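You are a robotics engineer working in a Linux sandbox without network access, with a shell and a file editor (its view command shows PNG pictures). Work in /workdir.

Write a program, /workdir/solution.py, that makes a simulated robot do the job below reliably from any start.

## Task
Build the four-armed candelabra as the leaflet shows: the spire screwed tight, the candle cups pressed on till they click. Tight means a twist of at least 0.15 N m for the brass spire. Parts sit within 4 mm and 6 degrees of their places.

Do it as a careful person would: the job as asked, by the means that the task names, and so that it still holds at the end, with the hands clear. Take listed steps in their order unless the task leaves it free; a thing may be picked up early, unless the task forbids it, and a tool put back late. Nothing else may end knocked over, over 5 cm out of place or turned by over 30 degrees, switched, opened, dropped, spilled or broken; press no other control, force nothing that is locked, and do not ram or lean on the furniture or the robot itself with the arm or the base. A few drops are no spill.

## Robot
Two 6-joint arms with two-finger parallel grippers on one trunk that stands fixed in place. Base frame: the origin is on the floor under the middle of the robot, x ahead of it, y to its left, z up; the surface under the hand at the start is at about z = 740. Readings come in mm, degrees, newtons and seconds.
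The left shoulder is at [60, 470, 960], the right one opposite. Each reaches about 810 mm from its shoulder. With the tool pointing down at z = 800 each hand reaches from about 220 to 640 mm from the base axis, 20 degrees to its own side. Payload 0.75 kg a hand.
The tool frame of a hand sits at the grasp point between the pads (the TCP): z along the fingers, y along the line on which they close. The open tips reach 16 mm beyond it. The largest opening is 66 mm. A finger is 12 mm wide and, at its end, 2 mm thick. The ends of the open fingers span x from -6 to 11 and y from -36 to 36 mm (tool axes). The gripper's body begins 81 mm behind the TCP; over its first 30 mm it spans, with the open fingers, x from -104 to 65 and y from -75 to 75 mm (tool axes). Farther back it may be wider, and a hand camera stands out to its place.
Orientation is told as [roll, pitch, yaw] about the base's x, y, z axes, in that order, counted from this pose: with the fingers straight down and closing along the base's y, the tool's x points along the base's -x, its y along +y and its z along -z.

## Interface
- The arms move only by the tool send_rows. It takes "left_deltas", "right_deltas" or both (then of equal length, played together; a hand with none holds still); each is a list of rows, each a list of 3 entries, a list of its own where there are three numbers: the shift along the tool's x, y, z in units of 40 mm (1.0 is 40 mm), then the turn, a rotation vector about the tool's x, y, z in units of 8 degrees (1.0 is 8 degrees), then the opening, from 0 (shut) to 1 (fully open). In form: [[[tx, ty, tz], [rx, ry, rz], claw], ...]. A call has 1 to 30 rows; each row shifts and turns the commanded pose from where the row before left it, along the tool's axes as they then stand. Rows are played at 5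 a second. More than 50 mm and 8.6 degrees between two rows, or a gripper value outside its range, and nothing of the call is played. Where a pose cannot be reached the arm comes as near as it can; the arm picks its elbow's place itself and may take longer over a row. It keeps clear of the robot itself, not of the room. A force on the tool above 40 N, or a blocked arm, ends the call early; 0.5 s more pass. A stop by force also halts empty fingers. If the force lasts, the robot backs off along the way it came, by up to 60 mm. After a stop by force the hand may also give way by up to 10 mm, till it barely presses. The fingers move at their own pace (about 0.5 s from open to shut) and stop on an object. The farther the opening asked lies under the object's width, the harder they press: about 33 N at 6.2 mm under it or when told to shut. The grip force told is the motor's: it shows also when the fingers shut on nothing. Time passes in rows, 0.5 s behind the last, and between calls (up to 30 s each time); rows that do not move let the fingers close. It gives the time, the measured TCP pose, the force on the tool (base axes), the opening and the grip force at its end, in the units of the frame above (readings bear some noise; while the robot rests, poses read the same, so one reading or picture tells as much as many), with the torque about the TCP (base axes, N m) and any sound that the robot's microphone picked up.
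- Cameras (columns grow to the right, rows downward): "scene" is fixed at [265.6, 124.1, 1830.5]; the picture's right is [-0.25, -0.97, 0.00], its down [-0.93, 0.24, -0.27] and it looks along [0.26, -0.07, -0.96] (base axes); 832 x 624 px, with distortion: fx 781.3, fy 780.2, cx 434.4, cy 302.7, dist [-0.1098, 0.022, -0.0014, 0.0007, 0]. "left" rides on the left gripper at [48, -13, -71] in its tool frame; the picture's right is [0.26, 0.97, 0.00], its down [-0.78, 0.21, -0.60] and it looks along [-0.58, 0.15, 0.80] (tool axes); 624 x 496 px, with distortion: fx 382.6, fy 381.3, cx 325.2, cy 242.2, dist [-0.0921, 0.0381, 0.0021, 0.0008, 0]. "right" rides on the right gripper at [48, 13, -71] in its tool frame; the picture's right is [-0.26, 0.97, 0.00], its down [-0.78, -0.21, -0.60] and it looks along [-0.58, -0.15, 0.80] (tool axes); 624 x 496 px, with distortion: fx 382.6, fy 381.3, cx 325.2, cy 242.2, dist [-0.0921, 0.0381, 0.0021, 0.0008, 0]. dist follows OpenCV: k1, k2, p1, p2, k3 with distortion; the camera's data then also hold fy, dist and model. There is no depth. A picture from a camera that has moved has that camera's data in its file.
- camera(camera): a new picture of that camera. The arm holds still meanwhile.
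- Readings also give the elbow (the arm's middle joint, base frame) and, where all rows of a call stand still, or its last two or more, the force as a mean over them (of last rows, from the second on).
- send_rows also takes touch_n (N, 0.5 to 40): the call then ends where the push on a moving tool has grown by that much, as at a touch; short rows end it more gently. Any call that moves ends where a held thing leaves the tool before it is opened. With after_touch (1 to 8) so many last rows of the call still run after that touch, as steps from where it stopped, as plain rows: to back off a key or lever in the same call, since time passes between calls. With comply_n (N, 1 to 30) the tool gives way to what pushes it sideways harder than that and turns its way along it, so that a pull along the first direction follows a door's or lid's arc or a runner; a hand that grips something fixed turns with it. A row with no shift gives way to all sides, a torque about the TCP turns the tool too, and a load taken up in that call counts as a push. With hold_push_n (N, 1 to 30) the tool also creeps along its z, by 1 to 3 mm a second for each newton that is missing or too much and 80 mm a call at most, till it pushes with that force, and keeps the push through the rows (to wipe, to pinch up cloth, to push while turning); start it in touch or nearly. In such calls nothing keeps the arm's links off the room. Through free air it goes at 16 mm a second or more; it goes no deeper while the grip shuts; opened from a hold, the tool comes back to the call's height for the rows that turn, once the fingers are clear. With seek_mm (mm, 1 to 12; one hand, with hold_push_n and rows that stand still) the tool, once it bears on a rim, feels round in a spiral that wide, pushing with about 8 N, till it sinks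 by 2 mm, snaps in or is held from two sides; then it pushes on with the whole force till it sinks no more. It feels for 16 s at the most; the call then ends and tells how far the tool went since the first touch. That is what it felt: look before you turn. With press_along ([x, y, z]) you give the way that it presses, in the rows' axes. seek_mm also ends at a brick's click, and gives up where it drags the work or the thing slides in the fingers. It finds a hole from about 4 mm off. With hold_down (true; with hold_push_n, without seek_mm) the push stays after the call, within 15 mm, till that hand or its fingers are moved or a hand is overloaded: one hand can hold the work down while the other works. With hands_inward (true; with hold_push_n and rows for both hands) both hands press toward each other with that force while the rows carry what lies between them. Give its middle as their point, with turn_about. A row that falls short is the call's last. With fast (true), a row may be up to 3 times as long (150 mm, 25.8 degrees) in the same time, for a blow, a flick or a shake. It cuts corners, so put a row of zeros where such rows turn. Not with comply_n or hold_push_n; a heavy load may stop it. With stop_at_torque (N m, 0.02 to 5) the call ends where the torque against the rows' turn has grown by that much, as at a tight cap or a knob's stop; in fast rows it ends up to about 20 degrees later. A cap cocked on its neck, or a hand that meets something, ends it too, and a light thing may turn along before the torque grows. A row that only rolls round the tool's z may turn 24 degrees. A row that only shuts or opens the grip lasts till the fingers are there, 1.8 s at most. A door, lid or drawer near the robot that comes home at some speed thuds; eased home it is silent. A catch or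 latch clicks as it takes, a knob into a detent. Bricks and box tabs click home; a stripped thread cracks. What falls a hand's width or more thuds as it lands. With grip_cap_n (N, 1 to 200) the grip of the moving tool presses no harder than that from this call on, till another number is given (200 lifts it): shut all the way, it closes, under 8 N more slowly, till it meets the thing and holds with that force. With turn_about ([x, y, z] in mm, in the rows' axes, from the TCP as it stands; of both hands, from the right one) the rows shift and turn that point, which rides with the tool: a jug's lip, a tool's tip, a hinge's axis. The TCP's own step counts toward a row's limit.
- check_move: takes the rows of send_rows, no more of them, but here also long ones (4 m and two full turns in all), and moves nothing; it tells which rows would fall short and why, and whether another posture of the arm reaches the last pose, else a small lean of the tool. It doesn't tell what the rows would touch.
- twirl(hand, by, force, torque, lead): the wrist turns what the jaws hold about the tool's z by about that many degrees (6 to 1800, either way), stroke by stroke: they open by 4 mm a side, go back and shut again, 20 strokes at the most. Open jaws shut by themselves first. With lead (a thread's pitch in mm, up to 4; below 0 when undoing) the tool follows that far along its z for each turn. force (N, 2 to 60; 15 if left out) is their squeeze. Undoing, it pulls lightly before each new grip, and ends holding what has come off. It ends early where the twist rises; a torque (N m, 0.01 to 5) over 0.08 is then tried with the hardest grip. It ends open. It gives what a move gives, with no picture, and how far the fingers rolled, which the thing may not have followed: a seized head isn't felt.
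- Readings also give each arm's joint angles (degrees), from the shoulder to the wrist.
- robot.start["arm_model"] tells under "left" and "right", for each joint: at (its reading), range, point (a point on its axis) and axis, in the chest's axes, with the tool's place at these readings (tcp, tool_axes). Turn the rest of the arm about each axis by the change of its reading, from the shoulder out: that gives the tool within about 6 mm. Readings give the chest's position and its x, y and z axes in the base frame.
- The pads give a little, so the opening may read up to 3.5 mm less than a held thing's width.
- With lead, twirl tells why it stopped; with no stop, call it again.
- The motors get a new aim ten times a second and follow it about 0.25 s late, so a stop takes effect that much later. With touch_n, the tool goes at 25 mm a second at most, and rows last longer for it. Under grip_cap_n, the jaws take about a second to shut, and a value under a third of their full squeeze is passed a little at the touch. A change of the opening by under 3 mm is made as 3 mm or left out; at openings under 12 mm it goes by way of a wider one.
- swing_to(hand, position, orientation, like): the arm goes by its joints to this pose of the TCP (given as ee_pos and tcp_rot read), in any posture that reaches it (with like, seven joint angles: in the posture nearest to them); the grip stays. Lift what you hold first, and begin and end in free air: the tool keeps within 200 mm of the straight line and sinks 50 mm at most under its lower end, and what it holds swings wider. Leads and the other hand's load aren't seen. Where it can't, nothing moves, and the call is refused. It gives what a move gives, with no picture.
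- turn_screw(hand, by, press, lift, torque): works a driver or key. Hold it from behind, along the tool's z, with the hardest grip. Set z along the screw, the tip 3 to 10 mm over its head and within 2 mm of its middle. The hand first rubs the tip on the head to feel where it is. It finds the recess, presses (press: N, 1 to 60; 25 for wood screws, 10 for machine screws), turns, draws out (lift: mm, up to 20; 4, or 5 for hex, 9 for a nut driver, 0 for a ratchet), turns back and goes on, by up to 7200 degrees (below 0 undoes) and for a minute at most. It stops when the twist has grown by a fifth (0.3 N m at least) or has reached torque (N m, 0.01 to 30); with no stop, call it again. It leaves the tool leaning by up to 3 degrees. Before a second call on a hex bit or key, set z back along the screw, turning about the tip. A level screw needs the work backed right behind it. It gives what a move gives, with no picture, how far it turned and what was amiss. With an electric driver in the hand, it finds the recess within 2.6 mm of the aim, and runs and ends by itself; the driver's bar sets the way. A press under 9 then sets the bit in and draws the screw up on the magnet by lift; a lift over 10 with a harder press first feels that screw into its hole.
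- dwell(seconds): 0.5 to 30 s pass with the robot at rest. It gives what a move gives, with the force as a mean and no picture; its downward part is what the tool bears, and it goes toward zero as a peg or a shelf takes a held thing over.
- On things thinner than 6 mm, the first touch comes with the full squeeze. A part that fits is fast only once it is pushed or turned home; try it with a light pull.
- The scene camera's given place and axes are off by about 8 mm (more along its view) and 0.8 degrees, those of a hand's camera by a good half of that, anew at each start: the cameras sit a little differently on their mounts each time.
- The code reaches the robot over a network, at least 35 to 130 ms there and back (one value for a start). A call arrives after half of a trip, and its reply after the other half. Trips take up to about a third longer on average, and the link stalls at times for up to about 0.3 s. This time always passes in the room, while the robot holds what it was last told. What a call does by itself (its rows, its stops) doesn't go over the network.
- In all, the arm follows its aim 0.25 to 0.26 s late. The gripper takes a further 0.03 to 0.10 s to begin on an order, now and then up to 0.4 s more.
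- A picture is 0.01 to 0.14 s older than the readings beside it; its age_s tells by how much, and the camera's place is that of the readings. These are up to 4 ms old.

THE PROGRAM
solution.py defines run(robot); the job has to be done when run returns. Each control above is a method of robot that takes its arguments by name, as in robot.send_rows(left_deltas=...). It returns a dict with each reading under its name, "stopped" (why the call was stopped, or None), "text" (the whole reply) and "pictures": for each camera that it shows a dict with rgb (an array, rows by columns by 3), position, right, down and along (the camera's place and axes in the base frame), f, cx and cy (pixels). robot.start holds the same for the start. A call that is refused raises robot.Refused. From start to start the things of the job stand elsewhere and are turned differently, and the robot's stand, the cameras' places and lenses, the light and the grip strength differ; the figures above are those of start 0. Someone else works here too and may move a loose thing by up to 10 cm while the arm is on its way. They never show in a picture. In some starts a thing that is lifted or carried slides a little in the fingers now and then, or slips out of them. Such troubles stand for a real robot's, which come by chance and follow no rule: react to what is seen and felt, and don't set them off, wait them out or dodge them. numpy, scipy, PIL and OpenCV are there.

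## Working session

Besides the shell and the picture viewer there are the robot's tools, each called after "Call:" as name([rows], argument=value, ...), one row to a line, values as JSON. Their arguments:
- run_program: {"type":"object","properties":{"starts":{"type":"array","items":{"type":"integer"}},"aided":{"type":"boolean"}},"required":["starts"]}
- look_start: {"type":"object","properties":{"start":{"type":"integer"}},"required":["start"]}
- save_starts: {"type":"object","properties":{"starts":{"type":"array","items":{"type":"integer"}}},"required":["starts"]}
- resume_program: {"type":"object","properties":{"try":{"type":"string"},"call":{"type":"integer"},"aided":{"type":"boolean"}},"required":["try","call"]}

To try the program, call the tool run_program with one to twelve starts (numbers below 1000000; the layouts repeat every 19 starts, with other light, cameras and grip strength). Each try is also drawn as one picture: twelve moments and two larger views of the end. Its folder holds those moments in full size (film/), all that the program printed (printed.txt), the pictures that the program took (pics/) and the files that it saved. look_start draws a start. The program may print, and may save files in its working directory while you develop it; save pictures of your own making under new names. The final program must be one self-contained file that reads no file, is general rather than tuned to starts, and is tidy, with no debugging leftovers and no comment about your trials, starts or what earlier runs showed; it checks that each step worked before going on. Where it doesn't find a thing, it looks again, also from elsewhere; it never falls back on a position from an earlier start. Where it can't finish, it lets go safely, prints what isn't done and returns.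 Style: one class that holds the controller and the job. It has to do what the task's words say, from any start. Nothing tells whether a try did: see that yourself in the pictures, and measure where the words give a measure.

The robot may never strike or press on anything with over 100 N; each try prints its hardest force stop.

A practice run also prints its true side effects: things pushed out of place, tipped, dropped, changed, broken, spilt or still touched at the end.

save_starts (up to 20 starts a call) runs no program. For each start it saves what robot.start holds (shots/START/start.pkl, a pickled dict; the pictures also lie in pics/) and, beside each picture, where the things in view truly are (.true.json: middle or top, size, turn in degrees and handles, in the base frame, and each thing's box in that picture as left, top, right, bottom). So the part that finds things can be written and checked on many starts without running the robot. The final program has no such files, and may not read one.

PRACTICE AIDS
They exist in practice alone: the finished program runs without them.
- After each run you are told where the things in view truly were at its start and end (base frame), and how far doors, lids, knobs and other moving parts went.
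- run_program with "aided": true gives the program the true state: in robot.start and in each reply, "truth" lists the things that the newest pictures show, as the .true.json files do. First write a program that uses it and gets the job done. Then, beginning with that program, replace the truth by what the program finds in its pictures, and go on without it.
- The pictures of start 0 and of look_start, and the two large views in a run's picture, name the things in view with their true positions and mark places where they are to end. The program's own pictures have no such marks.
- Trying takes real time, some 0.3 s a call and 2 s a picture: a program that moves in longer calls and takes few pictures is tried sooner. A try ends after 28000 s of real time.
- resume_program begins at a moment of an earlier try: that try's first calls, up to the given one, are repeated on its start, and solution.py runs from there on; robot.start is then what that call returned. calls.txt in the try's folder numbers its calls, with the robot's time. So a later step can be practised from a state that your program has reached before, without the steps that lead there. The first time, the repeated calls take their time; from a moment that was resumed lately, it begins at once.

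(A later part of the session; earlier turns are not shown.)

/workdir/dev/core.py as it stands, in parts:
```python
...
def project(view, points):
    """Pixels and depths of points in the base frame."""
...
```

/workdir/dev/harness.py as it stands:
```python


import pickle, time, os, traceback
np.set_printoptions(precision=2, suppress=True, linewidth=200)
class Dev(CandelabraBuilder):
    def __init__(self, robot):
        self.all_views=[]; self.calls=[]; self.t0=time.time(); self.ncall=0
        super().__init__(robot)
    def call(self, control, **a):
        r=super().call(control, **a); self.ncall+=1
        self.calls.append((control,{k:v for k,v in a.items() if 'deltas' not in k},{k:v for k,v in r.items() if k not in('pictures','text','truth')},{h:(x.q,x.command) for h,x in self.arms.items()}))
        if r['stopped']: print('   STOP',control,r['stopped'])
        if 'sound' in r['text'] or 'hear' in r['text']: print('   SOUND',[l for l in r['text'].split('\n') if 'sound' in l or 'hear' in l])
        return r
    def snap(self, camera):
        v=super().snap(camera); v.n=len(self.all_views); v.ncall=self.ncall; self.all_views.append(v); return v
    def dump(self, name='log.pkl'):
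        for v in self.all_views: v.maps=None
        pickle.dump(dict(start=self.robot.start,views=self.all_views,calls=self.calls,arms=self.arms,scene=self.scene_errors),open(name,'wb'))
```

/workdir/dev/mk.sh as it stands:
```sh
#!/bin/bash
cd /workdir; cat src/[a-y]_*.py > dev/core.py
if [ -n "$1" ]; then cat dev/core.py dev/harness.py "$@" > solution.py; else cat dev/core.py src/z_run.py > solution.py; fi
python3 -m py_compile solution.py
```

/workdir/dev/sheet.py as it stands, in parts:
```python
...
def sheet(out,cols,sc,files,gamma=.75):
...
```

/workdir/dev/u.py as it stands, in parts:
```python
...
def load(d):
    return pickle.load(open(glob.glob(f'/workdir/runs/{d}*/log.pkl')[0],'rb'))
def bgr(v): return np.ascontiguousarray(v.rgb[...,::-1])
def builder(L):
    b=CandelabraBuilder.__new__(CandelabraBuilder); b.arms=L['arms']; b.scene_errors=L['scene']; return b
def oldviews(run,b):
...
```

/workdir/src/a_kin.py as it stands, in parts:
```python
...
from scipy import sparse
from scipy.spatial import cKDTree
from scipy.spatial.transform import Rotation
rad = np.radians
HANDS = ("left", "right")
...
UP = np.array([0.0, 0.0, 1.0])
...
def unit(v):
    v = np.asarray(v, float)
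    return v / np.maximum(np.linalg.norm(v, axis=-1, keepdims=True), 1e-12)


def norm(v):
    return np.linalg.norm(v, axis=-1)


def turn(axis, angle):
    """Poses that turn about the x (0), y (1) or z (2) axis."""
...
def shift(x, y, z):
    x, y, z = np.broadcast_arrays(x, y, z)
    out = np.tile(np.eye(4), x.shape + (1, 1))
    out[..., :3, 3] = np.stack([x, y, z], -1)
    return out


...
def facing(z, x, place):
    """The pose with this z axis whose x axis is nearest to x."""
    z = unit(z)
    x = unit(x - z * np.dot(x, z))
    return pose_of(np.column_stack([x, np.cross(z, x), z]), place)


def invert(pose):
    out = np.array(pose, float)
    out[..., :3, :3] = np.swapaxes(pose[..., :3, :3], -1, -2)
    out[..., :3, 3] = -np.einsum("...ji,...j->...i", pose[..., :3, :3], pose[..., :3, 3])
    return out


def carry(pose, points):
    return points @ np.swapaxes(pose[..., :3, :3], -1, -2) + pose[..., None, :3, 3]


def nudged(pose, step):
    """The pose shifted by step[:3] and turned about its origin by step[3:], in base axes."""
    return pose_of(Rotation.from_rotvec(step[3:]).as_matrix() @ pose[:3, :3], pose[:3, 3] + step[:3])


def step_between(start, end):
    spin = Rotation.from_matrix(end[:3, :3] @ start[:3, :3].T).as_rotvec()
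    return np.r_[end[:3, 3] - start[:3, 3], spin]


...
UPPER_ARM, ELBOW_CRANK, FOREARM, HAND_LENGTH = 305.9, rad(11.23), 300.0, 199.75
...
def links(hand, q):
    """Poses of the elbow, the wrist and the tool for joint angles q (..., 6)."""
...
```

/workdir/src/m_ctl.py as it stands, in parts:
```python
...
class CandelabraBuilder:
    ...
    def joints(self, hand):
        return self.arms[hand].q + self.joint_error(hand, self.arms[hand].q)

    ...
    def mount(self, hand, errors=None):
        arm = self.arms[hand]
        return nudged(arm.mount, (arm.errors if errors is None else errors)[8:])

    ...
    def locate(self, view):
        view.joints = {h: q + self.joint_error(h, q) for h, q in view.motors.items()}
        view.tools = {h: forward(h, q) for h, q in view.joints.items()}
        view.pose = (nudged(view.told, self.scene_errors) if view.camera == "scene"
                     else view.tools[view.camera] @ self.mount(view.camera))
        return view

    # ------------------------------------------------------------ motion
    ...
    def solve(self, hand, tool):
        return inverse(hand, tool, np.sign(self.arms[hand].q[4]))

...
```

View /workdir/view/a.png

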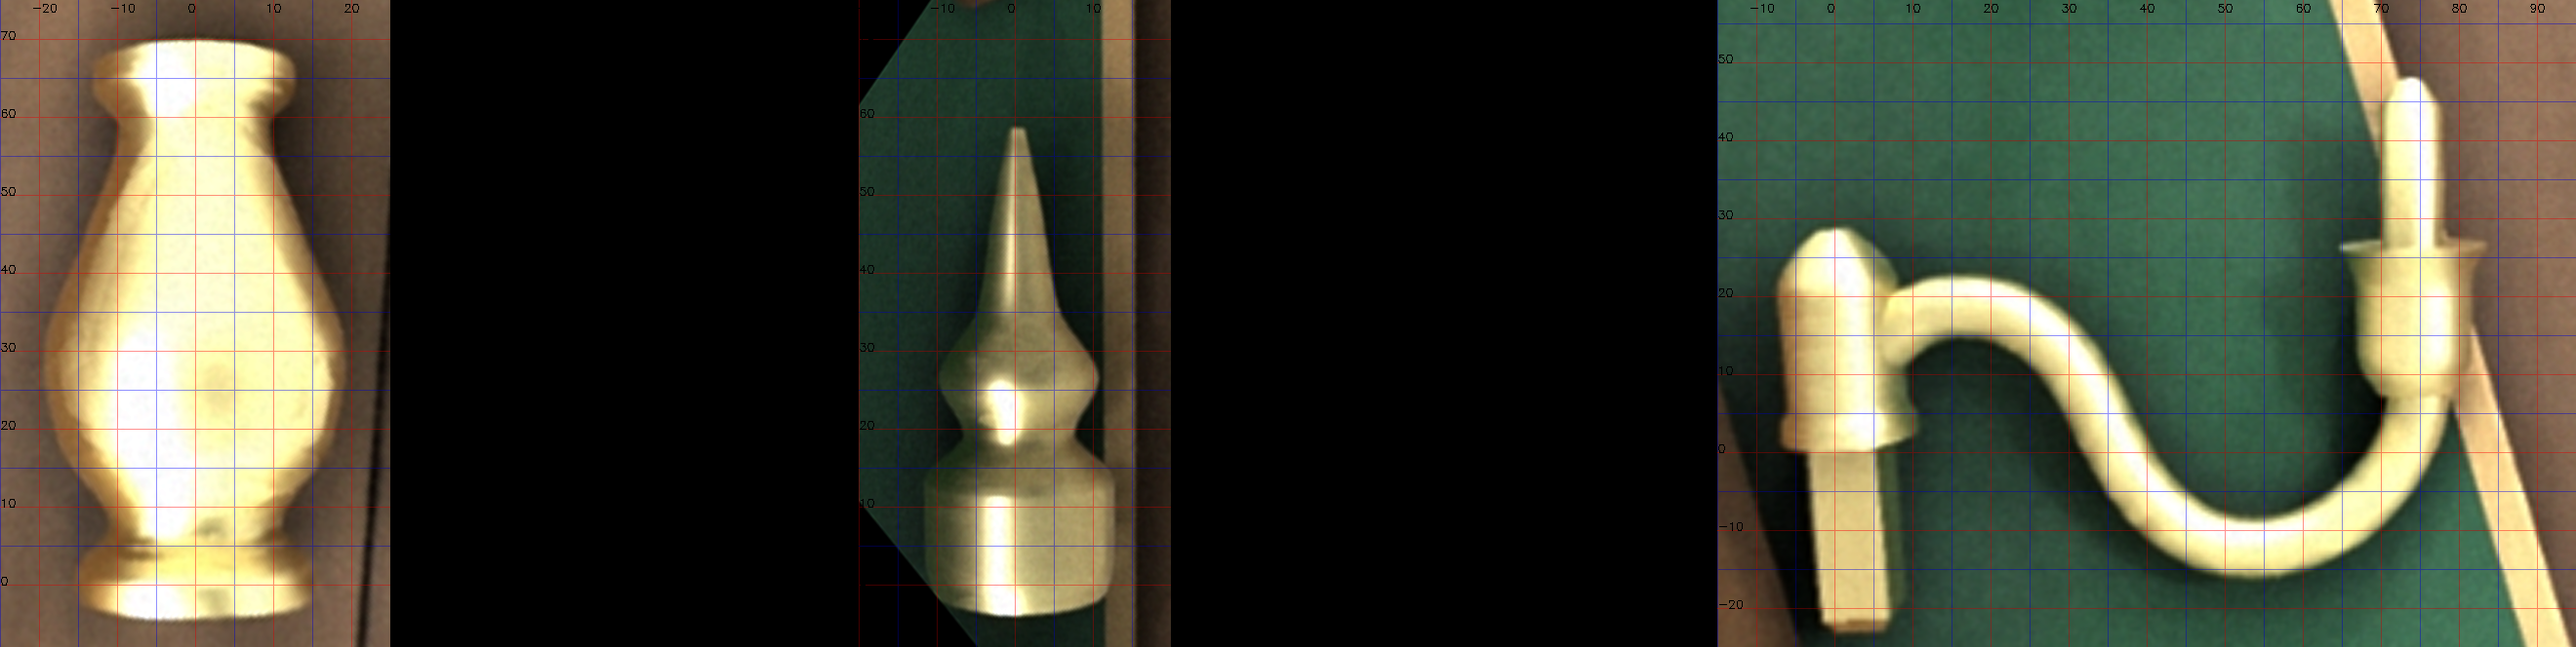

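View /workdir/view/b.png

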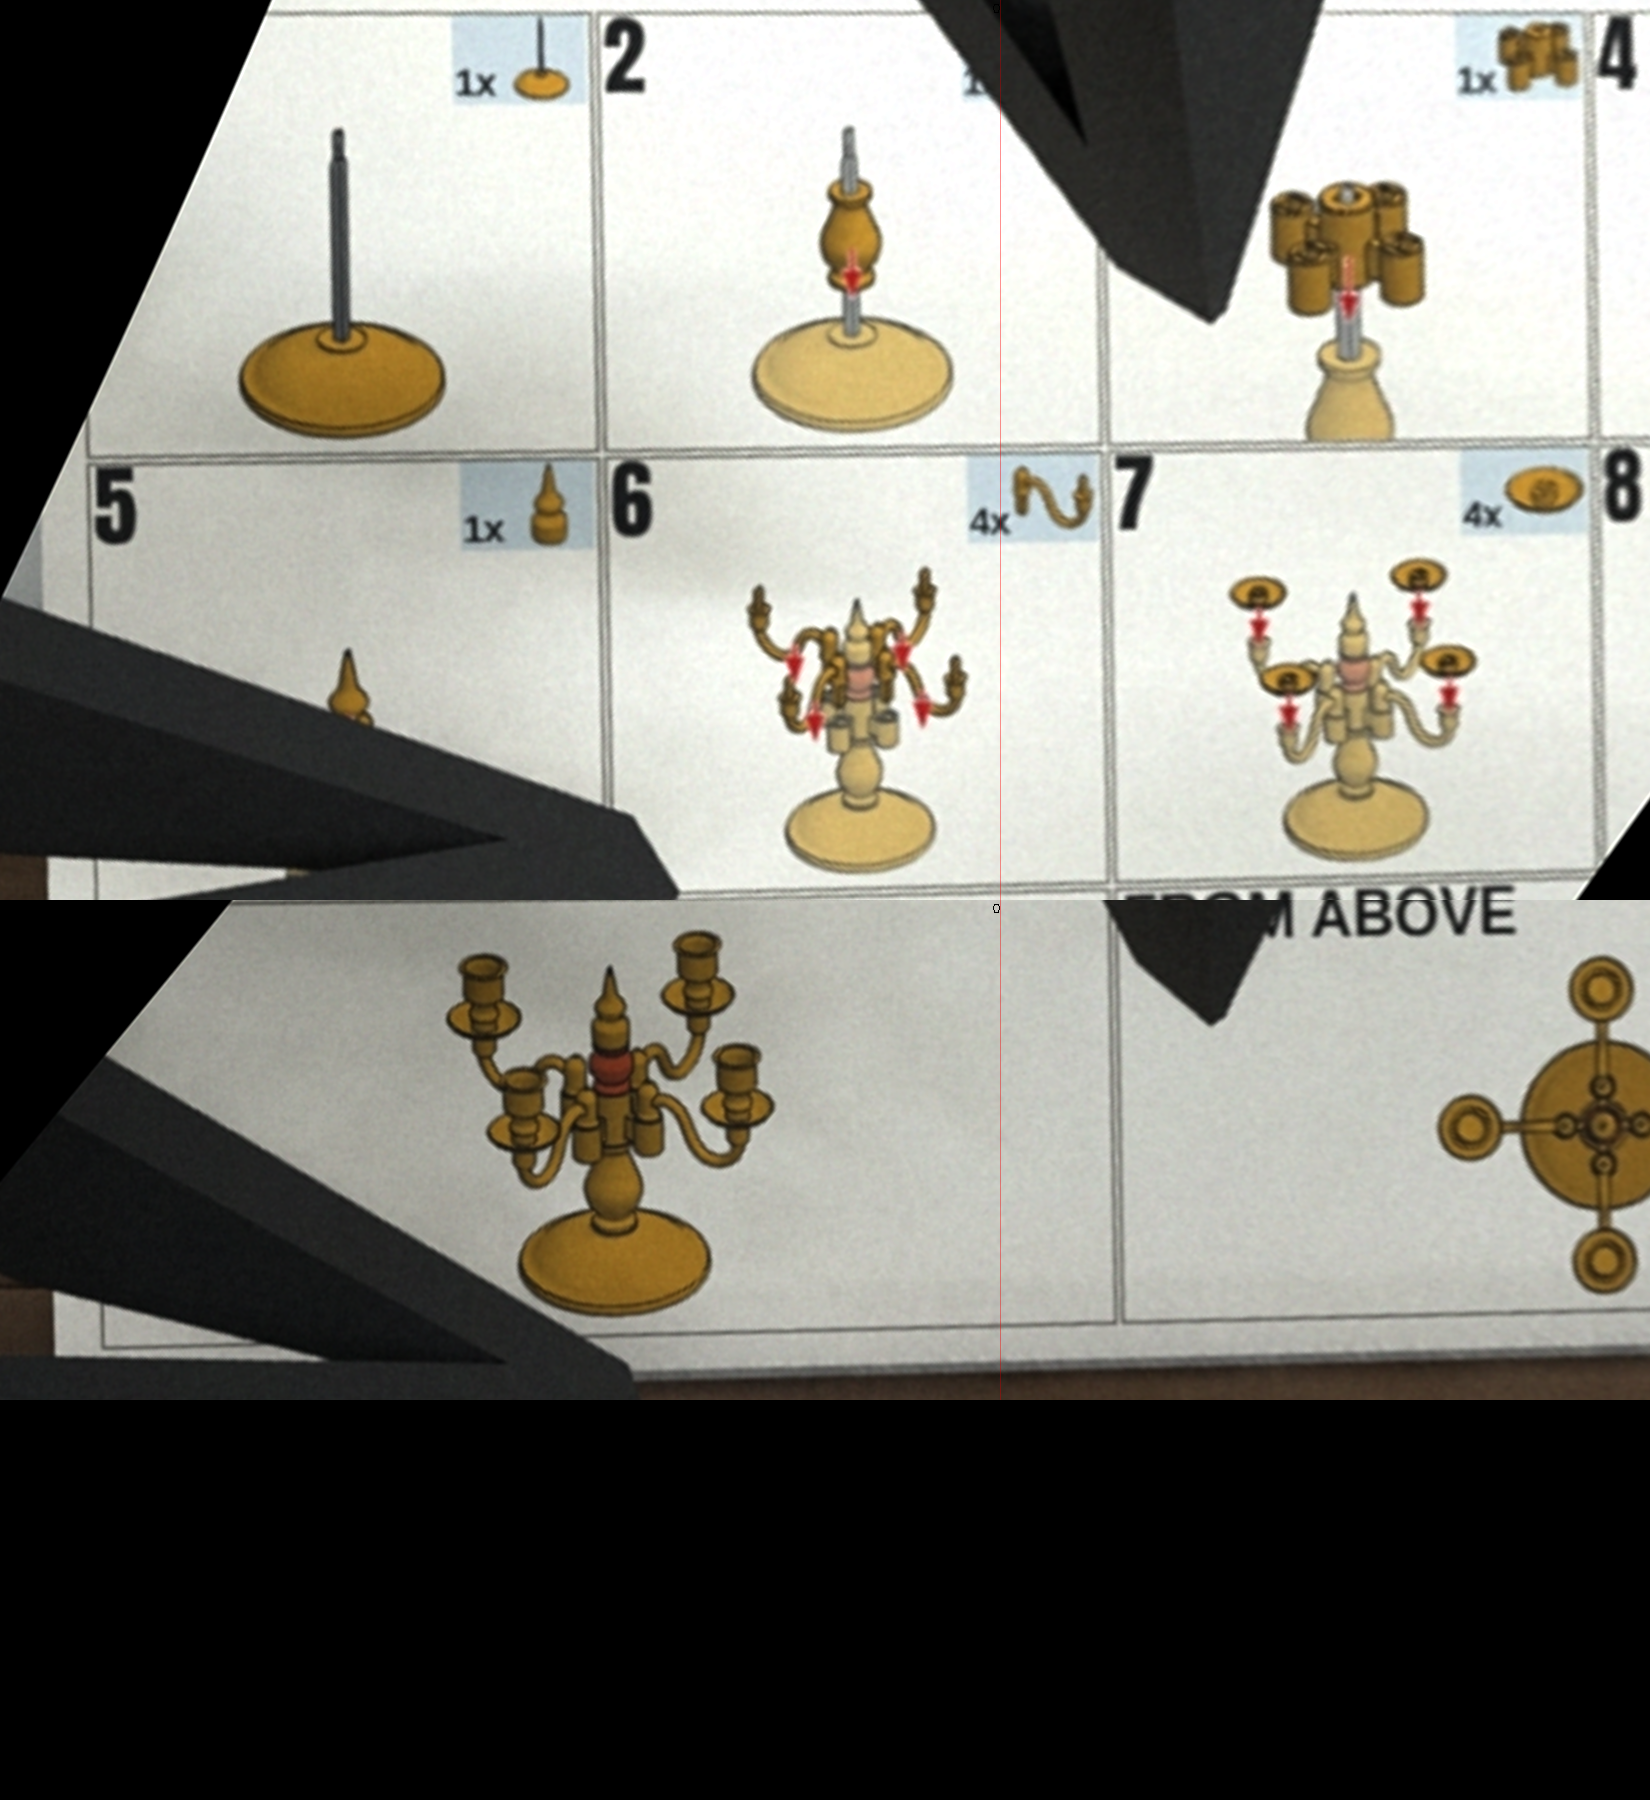

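```bash
cd /workdir; cat > src/c_shape.py <<'E'


# ---------------------------------------------------------------- shapes of the parts

GRAIN = 0.9


def skin(rings, square=False, grain=GRAIN):
    """Surface points and normals of rings: centre (3), axis (3), radius, radial and axial normal."""
    count = 4 * (1.7 * rings[:, 6] / grain + 1).astype(int)
    angle = np.concatenate([2 * np.pi * (np.arange(n) + 0.5) / n for n in count])[:, None]
    rings = np.repeat(rings, count, 0)
    spoke = out = np.cos(angle) * np.cross([0, 1, 0], rings[:, 3:6]) + np.sin(angle) * [0, 1, 0]
    if square:
        spoke = spoke / np.abs(spoke).max(1, keepdims=True)
        out = np.trunc(spoke)
    return rings[:, :3] + rings[:, 6:7] * spoke, rings[:, 7:8] * out + rings[:, 8:9] * rings[:, 3:6]


def turned(profile, at=(0, 0, 0), square=False):
    """A round or square solid from its outline (radius, height, radius, ...), from the bottom up."""
    def rings_of(places, normals):
        return np.c_[np.outer(places[:, 1], UP) + at, np.tile(UP, (len(places), 1)), places[:, 0], normals]

    profile = np.reshape(profile, (-1, 2)).astype(float)
    sides = np.diff(profile, axis=0)
    outward = unit(sides) @ [[0, -1], [1, 0]]
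    count = (norm(sides) / GRAIN).astype(int) + 1
    places = np.concatenate([np.linspace(a, a + d, 2 * n + 1)[1::2] for a, d, n in zip(profile, sides, count)])
    rings = rings_of(places, np.repeat(outward, count, 0))
    convex = np.sum(sides[1:] * outward[:-1], 1) < 0
    corners, before = skin(rings_of(profile[1:-1], outward[:-1])[convex], square)
    creases = [np.c_[corners, before, skin(rings_of(profile[1:-1], outward[1:])[convex], square)[1]]]
    walls = rings[rings[:, 7] > 0.2]
    for x, y in [(1, 1), (1, -1), (-1, 1), (-1, -1)] * square:
        faces = [np.outer(walls[:, 7], way) + np.outer(walls[:, 8], UP) for way in ([x, 0, 0], [0, y, 0])]
        creases.append(np.hstack([walls[:, :3] + np.outer(walls[:, 6], [x, y, 0])] + faces))
    return SimpleNamespace(skin=np.hstack(skin(rings, square)), creases=np.vstack(creases),
                           rings=walls[:0] if square else walls)


def tube(path, radius):
    """A bent rod through these (x, z) points."""
    path = np.insert(np.reshape(path, (-1, 2)), 1, 0, axis=1).astype(float)
    along = np.r_[0, np.cumsum(norm(np.diff(path, axis=0)))]
    curve, marks = CubicSpline(along, path), np.arange(0, along[-1], GRAIN)
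    rings = np.c_[curve(marks), unit(curve(marks, 1)), np.tile([radius, 1, 0], (len(marks), 1))]
    return SimpleNamespace(skin=np.hstack(skin(rings)), creases=np.zeros((0, 9)), rings=rings)


def moved(piece, pose):
    def move(table):
        turned_columns = [table[:, i:i + 3] @ pose[:3, :3].T for i in range(3, min(table.shape[1], 9), 3)]
        return np.hstack([carry(pose, table[:, :3])] + turned_columns)
    return SimpleNamespace(skin=move(piece.skin), creases=move(piece.creases),
                           rings=np.c_[move(piece.rings[:, :6]), piece.rings[:, 6:]])


def thinned(points, spacing):
    return points[np.sort(np.unique(np.floor(points[:, :3] / spacing) @ [1e8, 1e4, 1], return_index=True)[1])]


def solid(pieces, **traits):
    """Joins pieces. The core lies just under the skin and tells what the solid hides."""
    shape = SimpleNamespace(**{key: np.vstack([getattr(p, key) for p in pieces]) for key in ("skin", "creases", "rings")},
                            **traits)
    shape.core = thinned(shape.skin[:, :3] - 1.3 * shape.skin[:, 3:], 0.9).astype(np.float32)
    shape.cloud = thinned(shape.skin, 2.5)
    low, high = shape.cloud[:, :3].min(0), shape.cloud[:, :3].max(0)
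    shape.middle = (low + high) / 2
    shape.reach = norm(shape.cloud[:, :3] - shape.middle).max()
    return shape


SOCKET, PIN = 30.0, 72.0
QUARTERS = turn(2, np.arange(4) * np.pi / 2)


def make_shapes():
    def hole(x, z):
        return turned([5.3, z, 4.4, z, 4.4, z - 1], (x, 0, 0), square=True)

    socket = [turned([0, 0, 8.5, 0, 8.5, 27, 0, 27], (SOCKET, 0, 0)), hole(SOCKET, 27),
              turned([0, 8, 3.5, 8, 3.5, 20, 0, 20], (15, 0, 0), square=True),
              turned([0, 8, 3.5, 8, 3.5, 20, 0, 20], (19, 0, 0), square=True)]
    return dict(
        foot=solid([turned([0, 0, 63, 0, 63, 4, 58, 9, 45, 15, 28, 20, 15, 23, 14, 27, 0, 27]),
                    turned([4, 27, 4, 163, 2.4, 170], square=True), turned([3, 168, 3, 185, 0, 185])], folds=4),
        stem=solid([turned([6, 1, 6, 0, 14.5, 0, 14.5, 2.5, 11, 6, 11, 9, 16, 15, 18.5, 21, 19, 27, 17.5, 35, 13.5, 46,
                            10.3, 55, 10, 59, 13, 63, 13, 66, 6, 66, 6, 65])], folds=0),
        hub=solid([turned([0, 0, 12, 0, 12, 40, 0, 40]), hole(0, 40)]
                  + [moved(piece, quarter) for quarter in QUARTERS for piece in socket], folds=4),
        knop=solid([turned([6, 1, 6, 0, 12, 0, 12, 3, 10, 6, 14, 13, 14.5, 18, 13, 24, 10, 29, 12, 31, 12, 34, 6, 34, 6, 33])],
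                   folds=0),
        spire=solid([turned([3.2, 1, 3.2, 0, 12, 0, 12, 13, 7, 19, 10, 26, 9, 29.5, 5, 36, 3.2, 46, 0.8, 58, 0, 58])], folds=0),
        arm=solid([turned([0, -22, 3.2, -22, 4, -20.5, 4, 0], square=True),
                   turned([0, 0, 8.5, 0, 8.5, 3, 7.5, 5, 7.5, 20, 5, 25.5, 2, 28, 0, 28]),
                   tube([7, 15, 16, 18, 25, 15.5, 32, 7.5, 36, -1, 42, -10.5, 52, -15, 63, -12, 70, -4, 72, 5], 3.9),
                   turned([4, 5, 7, 9, 7.5, 13, 7, 20, 9.5, 23.5, 9.5, 24, 3.8, 24, 3.8, 42, 1.5, 46, 0, 46], (PIN, 0, 0))],
                  folds=1),
        pan=solid([turned([4.2, 1, 4.2, 0, 10, 0, 18, 2, 24, 6, 24, 7, 18, 4, 8, 3, 8, 10, 4.2, 10, 4.2, 9])], folds=0),
        cup=solid([turned([4, 1, 4, 0, 9.5, 0, 9.5, 4, 8, 7, 10, 11, 13.5, 15, 13.5, 33, 15.5, 36, 15.5, 38, 11.5, 38,
                           11.5, 18, 0, 18])], folds=0))
E
sed -i 's/^from scipy.spatial import cKDTree/from scipy.interpolate import CubicSpline\nfrom scipy.spatial import ConvexHull, cKDTree/' src/a_kin.py
cat > src/d_fit.py <<'E'


# ---------------------------------------------------------------- the robot's own shape


def block(*slices):
    """A convex block through rectangles (z, x from, x to, y from, y to): its planes and its surface."""
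    corners = np.array([[x, y, s[0]] for s in slices for x in s[1:3] for y in s[3:5]], float)
    hull = ConvexHull(corners)
    a, b = (w.ravel() for w in np.meshgrid(*[np.linspace(0, 1, 120)] * 2))
    surface = np.concatenate(np.c_[a, b, 1 - a - b][a + b <= 1] @ corners[hull.simplices])
    return SimpleNamespace(planes=np.unique(hull.equations.round(6), axis=0).astype(np.float32), corners=corners,
                           cloud=thinned(surface, 14))


FINGER_SLICES = np.array([[15.5, -1.5, 8, 0, 2.2], [-35, -22, 22, 3.5, 25], [-52, -29, 30, 5, 28], [-75, -23, 23, 5, 31]])
FINGERS = block(*FINGER_SLICES), block(*FINGER_SLICES * [1, 1, 1, -1, -1])
GRIPPER = (block([-73, -30, 30, -78, 78], [-105, -30, 30, -78, 78]),
           block([-84, -40, 30, -30, 30], [-228, -32, 32, -32, 32]),
           block([-95, -122, -40, -30, 30], [-143, -122, -40, -30, 30]),
           block([-68, 42, 60, -24, 24], [-82, 28, 67, -26, 26], [-96, 28, 60, -24, 24]))
FOREARM_BLOCK = block([-35, -FOREARM, 20, -36, 36], [45, -FOREARM, 20, -36, 36])
UPPER_BLOCK = block([-45, -UPPER_ARM, 35, -48, 48], [45, -UPPER_ARM, 35, -48, 48])


def hand_blocks(tool, gap):
    return [(f, tool @ shift(0, side * gap / 2, 0)) for f, side in zip(FINGERS, (1, -1))] + [(b, tool) for b in GRIPPER]


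def arm_blocks(hand, q, gap):
    """The blocks of one arm, each with its pose."""
    elbow, wrist, tool = links(hand, q)
    upper = elbow @ turn(1, ELBOW_CRANK - np.asarray(q)[..., 2])
    return hand_blocks(tool, gap) + [(FOREARM_BLOCK, wrist), (UPPER_BLOCK, upper)]


def behind_blocks(eye, points, blocks, margin):
    """Which points these blocks hide from the eye."""
    hidden = np.zeros(len(points), bool)
    for shape, pose in blocks:
        normals = shape.planes[:, :3] @ pose[:3, :3].T
        height = normals @ (eye - pose[:3, 3]) + shape.planes[:, 3] - margin
        slope = (points - eye) @ normals.T + 1e-9
        enter = np.where(slope < 0, -height / slope, 0).max(1)
        hidden |= (enter < np.where(slope > 0, -height / slope, 1).min(1)) & (enter > 0) & (enter < 1)
    return hidden


def behind_points(eye, points, cover, cell):
    """Which points a cloud that is dense on cells of this size hides from the eye."""
    way = points.mean(0) - eye
    frame = facing(way, np.array([0.31, 0.52, 0.79]), eye)[:3, :3].astype(np.float32)
    a, b = (points - eye) @ frame, (cover - eye.astype(np.float32)) @ frame
    cells_a, cells_b = (np.floor(p[:, :2] * (norm(way) / cell / np.maximum(p[:, 2:], 20))).astype(int) for p in (a, b))
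    low, size = cells_a.min(0) - 1, np.ptp(cells_a, axis=0) + 3
    nearest = np.full(size[0] * size[1], np.inf, np.float32)
    np.minimum.at(nearest, np.clip(cells_b - low, 0, size - 1) @ [size[1], 1], b[:, 2])
    return nearest[(cells_a - low) @ [size[1], 1]] < a[:, 2] - 1.5 * cell


def in_sight(view, points, cover=None):
    """Which points lie in the picture, hidden neither by the robot nor by the covering cloud."""
    pixels, depth = project(view, points)
    seen = (depth > 30) & np.all((pixels > 4) & (pixels < np.array(view.rgb.shape[1::-1]) - 5), 1)
    if seen.any():
        seen[seen] = ~behind_blocks(view.pose[:3, 3], points[seen], view.blocks, 1.0)
    if seen.any() and cover is not None and len(cover):
        seen[seen] = ~behind_points(view.pose[:3, 3], points[seen], cover, 3.0)
    return seen


# ---------------------------------------------------------------- fitting outlines


def outline(shape, eye, budget):
    """Edge points seen from the eye (in the shape's frame), the way across each, and which are outer."""
    centre, axis, (radius, radial, axial) = shape.rings[:, :3], shape.rings[:, 3:6], shape.rings[:, 6:].T
    height = np.sum((eye - centre) * axis, 1)
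    toward = eye - centre - height[:, None] * axis
    cosine = (radial * radius - axial * height) / (radial * norm(toward) + 1e-9)
    sine, valid = np.sqrt(1 - np.clip(cosine, -1, 1) ** 2), np.abs(cosine) < 1
    points, across = [], []
    for side in (1, -1):
        spoke = cosine[:, None] * unit(toward) + side * sine[:, None] * np.cross(axis, unit(toward))
        points.append((centre + radius[:, None] * spoke)[valid])
        across.append((radial[:, None] * spoke + axial[:, None] * axis)[valid])
    place, first, second = shape.creases[:, :3], shape.creases[:, 3:6], shape.creases[:, 6:]
    front_a, front_b = (np.einsum("ij,ij->i", eye - place, n) > 0 for n in (first, second))
    outer = front_a ^ front_b
    keep = outer | (front_a & (np.einsum("ij,ij->i", first, second) < 0.5))
    way = unit(np.cross(np.cross(first[keep], second[keep]), eye - place[keep]))
    across.append(way * np.sign(np.sum(way * (first + second)[keep], 1, keepdims=True)))
    points, across = np.vstack(points + [place[keep]]), np.vstack(across)
    outer = np.r_[np.ones(2 * valid.sum(), bool), outer[keep]]
    pick = np.flatnonzero(~behind_points(eye, points, shape.core, 1.1))
    pick = pick[::len(pick) // budget + 1]
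    return points[pick], across[pick], outer[pick]


def sample(image, pixels):
    return cv2.remap(image, pixels.astype(np.float32), None, cv2.INTER_LINEAR, borderMode=cv2.BORDER_REPLICATE)


def find_edges(view, shape, pose, span, cover, budget):
    """Searches the picture across the shape's edges, up to span mm to each side."""
    eye = view.pose[:3, 3]
    points, across, outer = outline(shape, carry(invert(pose), eye[None])[0], budget)
    points, across = carry(pose, points), across @ pose[:3, :3].T
    seen = in_sight(view, points, cover)
    if seen.sum() < 6:
        return None
    points, across, outer = points[seen], across[seen], outer[seen]
    pixels, depth = project(view, points)
    step = project(view, points + 0.1 * across)[0] - pixels
    pixel = 0.1 / norm(step)
    count = int(np.clip(span / pixel.mean(), 2, 30)) + 2
    offsets = np.arange(-count, count + 1.0)
    lines = sample(colour_maps(view), pixels[:, None] + offsets[:, None] * unit(step)[:, None])
    change = lines[:, 2:] - lines[:, :-2]
    strength = norm(change[..., :3])
    left, top, right = strength[:, :-2], strength[:, 1:-1], strength[:, 2:]
    place = offsets[2:-2] + np.clip(0.5 * (left - right) / (left + right - 2 * top - 1e-6), -0.5, 0.5)
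    merit = (top >= left) * (top > right) * top**2 / (top**2 + 0.15**2)
    brass_inside = lines[:, :-4, 3] - lines[:, 4:, 3]
    merit *= np.where(outer[:, None], np.clip(0.6 + brass_inside, 0.15, 1), 0.6)
    return SimpleNamespace(points=points, across=across, outer=outer, pixel=pixel, place=place * pixel[:, None],
                           merit=merit, view=view)


def fit(shape, pose, views, spans=(3.0, 1.5), spread=(5.0, 0.15), cover=None, mounts=None, budget=220, anchor=None):
    """Refines a pose till the shape's edges lie on the pictures' edges.

    With mounts, the pose is counted from one frame for each view. The spread (mm, radians; two
    numbers or six) tells how far the pose may stray from the anchor. The result's support is the
    share of edge points that found an edge, and its doubt the covariance of the pose."""
    mounts = [np.eye(4)] * len(views) if mounts is None else mounts
    anchor, centre = pose if anchor is None else anchor, shift(*shape.middle)
    prior = 1 / np.repeat(spread, 6 // len(spread)) ** 2
    result = SimpleNamespace(pose=pose, support=0.0, count=0, doubt=np.diag(1 / prior), edges=[])
    for span in spans:
        found = [(find_edges(v, shape, m @ pose, span, cover, budget), invert(m)) for v, m in zip(views, mounts)]
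        found = [(e, back) for e, back in found if e]
        if not found:
            break
        width = max(e.place.shape[1] for e, _ in found)
        place, merit = (np.vstack([np.pad(getattr(e, key), ((0, 0), (0, width - e.place.shape[1]))) for e, _ in found])
                        for key in ("place", "merit"))
        pixel = np.concatenate([e.pixel for e, _ in found])
        across = np.vstack([e.across @ back[:3, :3].T for e, back in found])
        arm = np.vstack([carry(back, e.points) for e, back in found]) - (pose @ centre)[:3, 3]
        lever, rows = np.c_[across, np.cross(arm, across)], np.arange(len(arm))
        strayed, step = step_between(anchor @ centre, pose @ centre), np.zeros(6)
        noise = np.hypot(0.6 * pixel, 0.2)
        for slack in span * np.array([0.6, 0.4, 0.3, 0.2, 0.12, 0.06, 0]):
            miss = place - (lever @ step)[:, None]
            chance = merit / (1 + (miss / np.hypot(noise, slack)[:, None]) ** 2 / 2) ** 2
            best = chance.argmax(1)
            weight = chance[rows, best] / (8 * noise**2)
            stiffness = lever.T @ (lever * weight[:, None]) + np.diag(prior)
            step = np.linalg.solve(stiffness, lever.T @ (weight * place[rows, best]) - prior * strayed)
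        pose = nudged(pose @ centre, step) @ invert(centre)
        result = SimpleNamespace(pose=pose, support=chance.max(1).mean(), count=len(arm), doubt=np.linalg.inv(stiffness),
                                 edges=[e for e, _ in found], chance=chance.max(1), miss=miss[rows, best])
    return result


def colour_maps(view):
    """Per pixel: brightness, two colour ratios (all logarithmic) and how much it looks like the parts."""
    if view.maps is None:
        red, green, blue = np.moveaxis(np.log(cv2.GaussianBlur(view.rgb.astype(np.float32), (0, 0), 0.7) + 12), 2, 0)
        yellow, warm = green - blue, red - green
        metal = np.clip((yellow - 0.7 * np.maximum(warm, 0) - 0.12) / 0.15, 0, 1)
        view.maps = np.dstack([0.3 * (red + green + blue) / 3 * 2, 2 * yellow, 2 * warm, metal])
    return view.maps
E
python3 - <<'E'
s=open('/workdir/src/m_ctl.py').read()
s=s.replace("""                     else view.tools[view.camera] @ self.mount(view.camera))
""","""                     else view.tools[view.camera] @ self.mount(view.camera))
        view.blocks = [b for h in HANDS for b in arm_blocks(h, view.joints[h], view.gaps[h])[:2 if h == view.camera else 8]]
""")
open('/workdir/src/m_ctl.py','w').write(s)
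s=open('/workdir/dev/harness.py').read()
s=s.replace("for v in self.all_views: v.maps=None","for v in self.all_views: v.maps=None; v.blocks=None")
open('/workdir/dev/harness.py','w').write(s)
E
cat >> dev/u.py <<'E'
def loadb(d):
    L=load(d); b=builder(L)
    for v in L['views']: b.locate(v)
    return L,b
def overlay(v,items,size=300,pad=1.15,cover=None,whole=False):
    """items: (shape,pose); crop round the first"""
    sh,T=items[0]; c,d=project(v,carry(T,sh.middle[None])); r=sh.reach*v.lens[0,0]/d[0]*pad if not isinstance(pad,tuple) else 0
    if isinstance(pad,tuple): c,d=project(v,carry(T,np.array([pad[:3]],float))); r=pad[3]*v.lens[0,0]/d[0]
    s=size/2/r; M=np.array([[s,0,size/2-s*c[0,0]],[0,s,size/2-s*c[0,1]]]); sz=(size,size)
    if whole: s=whole; M=np.array([[s,0,(s-1)/2],[0,s,(s-1)/2]],float); sz=(int(v.rgb.shape[1]*s),int(v.rgb.shape[0]*s))
    im=cv2.warpAffine(bgr(v),M,sz,flags=cv2.INTER_CUBIC)
    for sh,T in items:
        P,A,O=outline(sh,carry(invert(T),v.pose[None,:3,3])[0],int(max(150,size*.9)) if not isinstance(pad,tuple) else 5000); P=carry(T,P); ok=in_sight(v,P,cover)
        for p,o in zip(project(v,P[ok])[0]@M[:,:2].T+M[:,2],O[ok]): cv2.circle(im,(int(p[0]*16),int(p[1]*16)),14,(0,0,255) if o else (255,0,255),-1,cv2.LINE_AA,4)
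    return im
def seen_share(v,sh,T): return in_sight(v,carry(T,sh.cloud[::7,:3])).mean()
KIND={'candelabra foot':'foot','baluster stem':'stem','four-way hub':'hub','copper knop':'knop','brass spire':'spire','scroll arm':'arm','drip pan':'pan','candle cup':'cup'}
E
dev/mk.sh dev/exp3.py; cat > dev/m1.py <<'E'
from u import *
t=time.time(); S=make_shapes(); print(time.time()-t,{k:(len(s.core),len(s.cloud),len(s.creases),len(s.rings)) for k,s in S.items()})
L,b=loadb('009'); V=list(oldviews('004_start6',b).values())[1:]+L['views'][:19]
def T(c,R): return R
G={'stem':facing([-7.4,65.4,9],[1,0,0.],[522.4,398.8,753]),'spire':facing([4.3,58,-7],[1,0,0.],[627,9.8,764]),
 'hub':shift(606,231,752)@turn(2,rad(-45)),'knop':shift(546,-13,752),'foot':shift(424,62,752)@turn(2,rad(154)),'pan':shift(451,-194,760),'cup':shift(616,-204,752),
 'arm':shift(519,271,782)@turn(2,np.pi),'arm2':facing([-6.3,-26.8,0],[-78,-3,4.],[497.2,194.5,758])}
ims=[];R={}
for k in sys.argv[1].split(','):
    sh=S[k.rstrip('2')]; t=time.time()
    vs=sorted([v for v in V if seen_share(v,sh,G[k])>.6],key=lambda v:norm(v.pose[:3,3]-G[k][:3,3]))[:8]
    r=fit(sh,G[k],vs,(5,3,2,1.5)); R[k]=r.pose; print(k,time.time()-t,r.support,r.count,carry(r.pose,sh.middle[None]),r.pose[:3,2]*57.3,np.sqrt(np.diag(r.doubt))*[10,10,10,573,573,573])
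    ims+=[overlay(v,[(sh,r.pose)],380) for v in vs[:5]]
sheet('view/a.png',5,1,ims,gamma=1)
E
python3 dev/m1.py stem,spire,hub,arm
```

```text
0.030874967575073242 {'foot': (36412, 5792, 2752, 88), 'stem': (8148, 1512, 1064, 87), 'hub': (14644, 2428, 1804, 169), 'knop': (3836, 644, 784, 46), 'spire': (3252, 640, 396, 73), 'arm': (5631, 1166, 716, 191), 'pan': (4540, 708, 712, 29), 'cup': (5472, 964, 608, 49)}
stem 0.14873886108398438 0.3215018572099374 1387 [[518.1 432.8 758.5]] [-4.3 56.7 -6.7] [ 1.   1.2  2.3  8.7 85.3  8.4]
spire 0.11661505699157715 0.2978616469998853 1215 [[627.9  38.7 764.6]] [ 2.  57.2 -3.1] [ 1.3  1.7  2.7  9.1 85.8  6.3]
hub 0.09234905242919922 0.1429017526066047 1559 [[607.3 230.5 772.3]] [ 0.1  0.9 57.3] [1.7 1.3 3.5 5.8 6.1 3.3]
arm 0.08723926544189453 0.24455169543887048 1355 [[486.2 271.5 795.4]] [-3.2  0.2 57.2] [1.3 1.  2.3 3.  3.  1.8]
```

View /workdir/view/a.png

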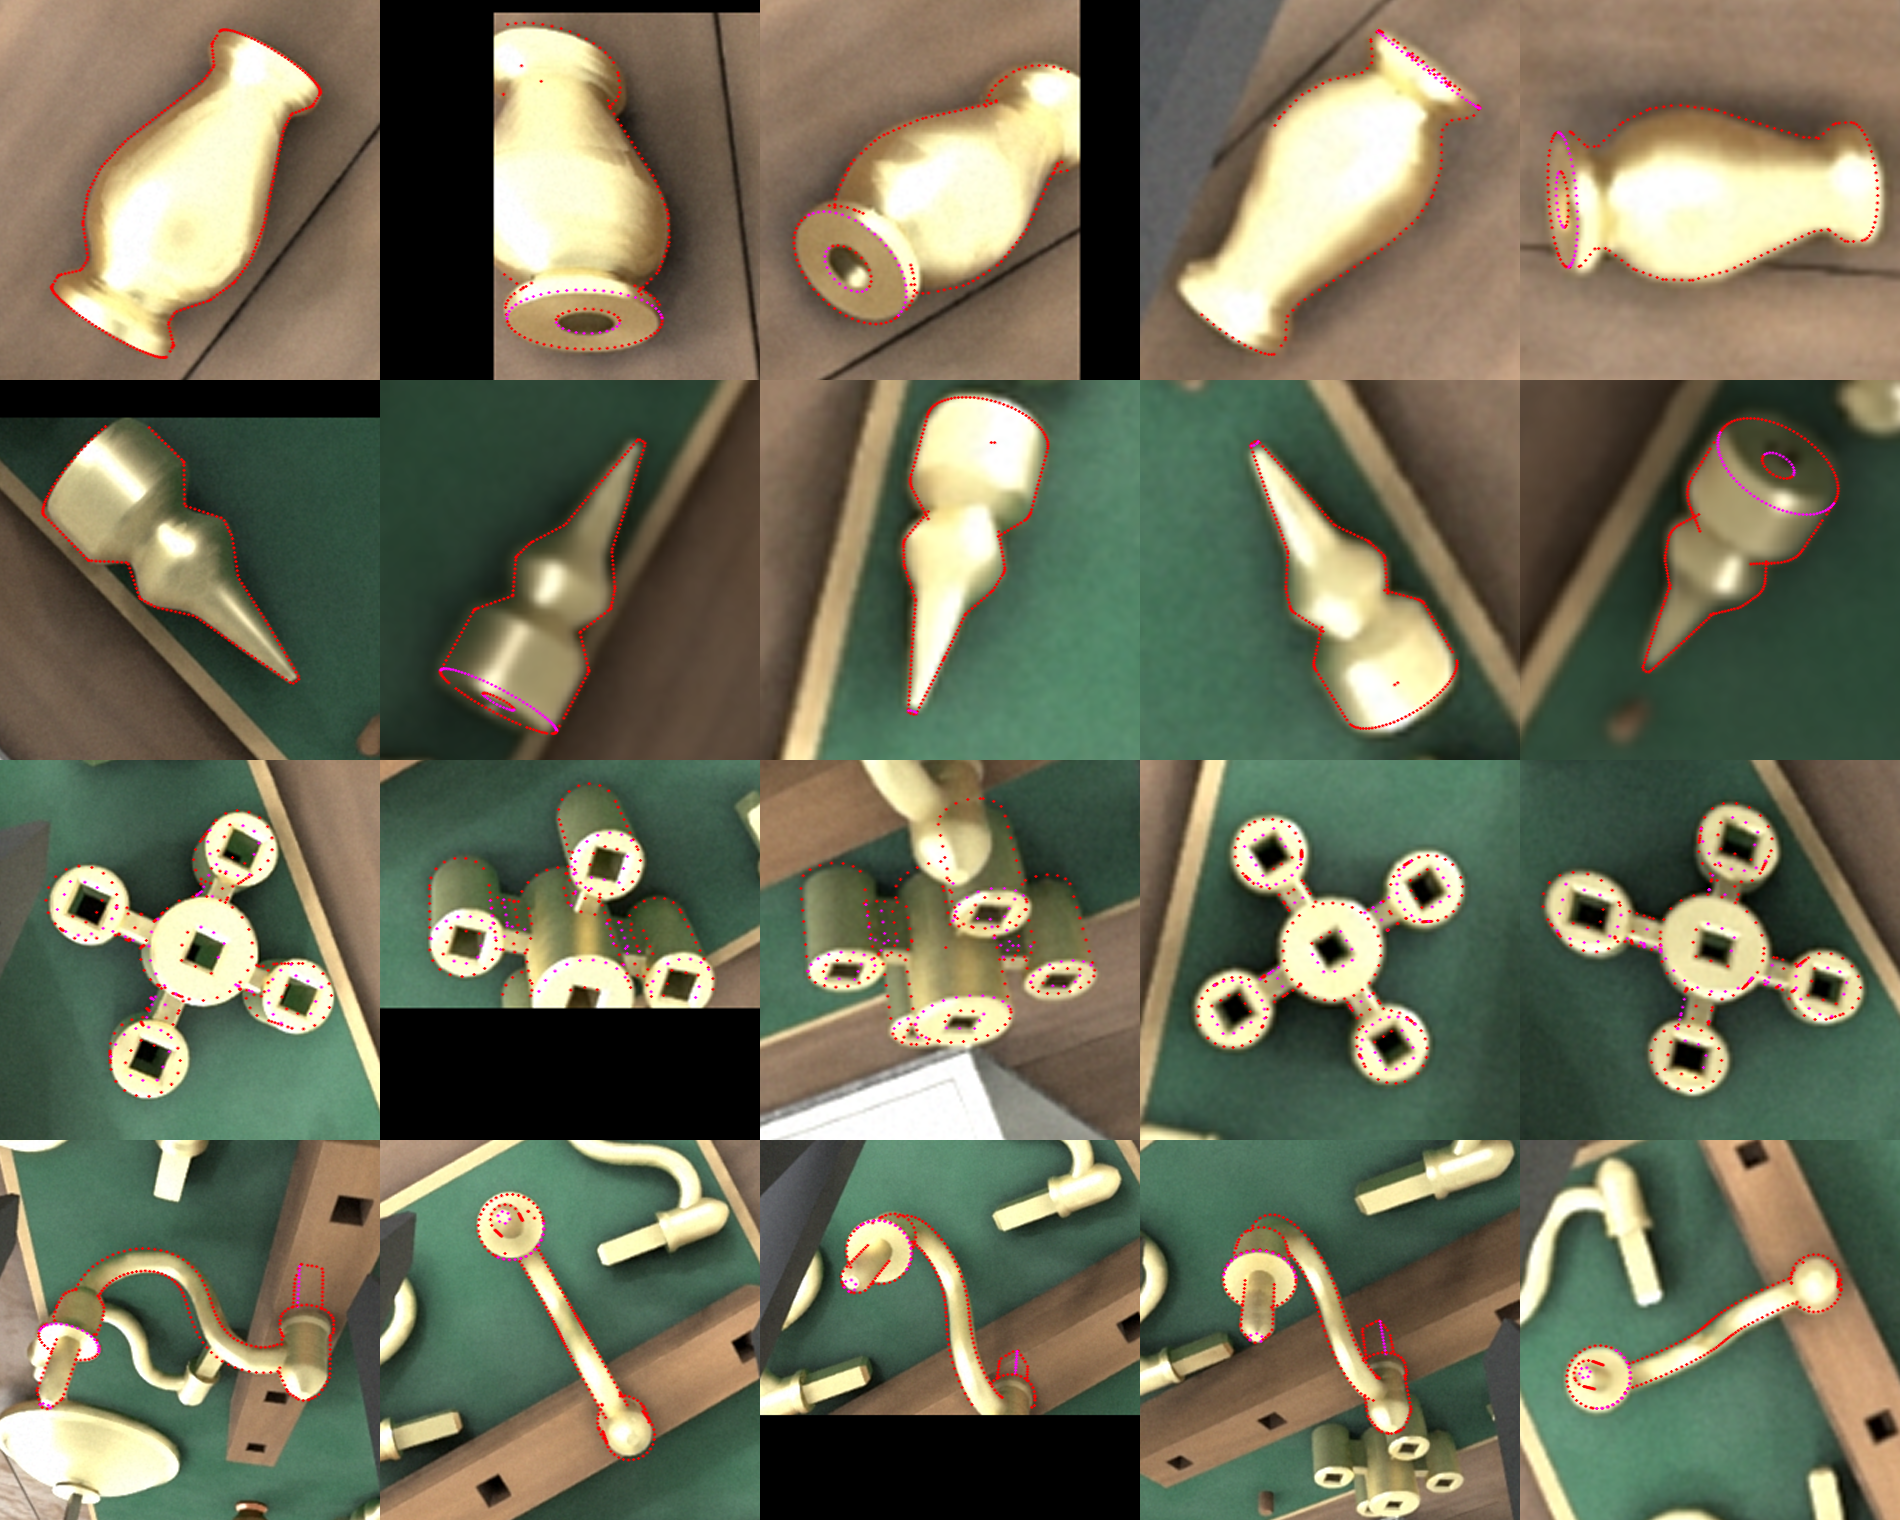

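```bash
cd /workdir; python3 dev/m1.py foot,knop,pan,cup
```

```text
0.0373234748840332 {'foot': (36412, 5792, 2752, 88), 'stem': (8148, 1512, 1064, 87), 'hub': (14644, 2428, 1804, 169), 'knop': (3836, 644, 784, 46), 'spire': (3252, 640, 396, 73), 'arm': (5631, 1166, 716, 191), 'pan': (4540, 708, 712, 29), 'cup': (5472, 964, 608, 49)}
foot 0.1988067626953125 0.2149459764127069 1320 [[425.1  62.2 847.8]] [ 0.   0.1 57.3] [ 1.9  2.2  2.3  1.6  1.4 24.2]
knop 0.0959768295288086 0.18839259072827638 1259 [[546.2 -13.9 770.6]] [-1.2 -2.2 57.2] [ 1.8  2.   2.6  8.3  7.8 85.9]
pan 0.11721372604370117 0.265295710555233 1384 [[ 451.1 -193.4  765.2]] [-6.1 -6.1 56.6] [ 1.4  1.4  2.9 13.2 14.9 85. ]
cup 0.08032512664794922 0.30998054683917053 1295 [[ 615.4 -205.   772.9]] [-2.4 -0.9 57.2] [ 2.6  2.1  3.   7.8  7.7 85.9]
```

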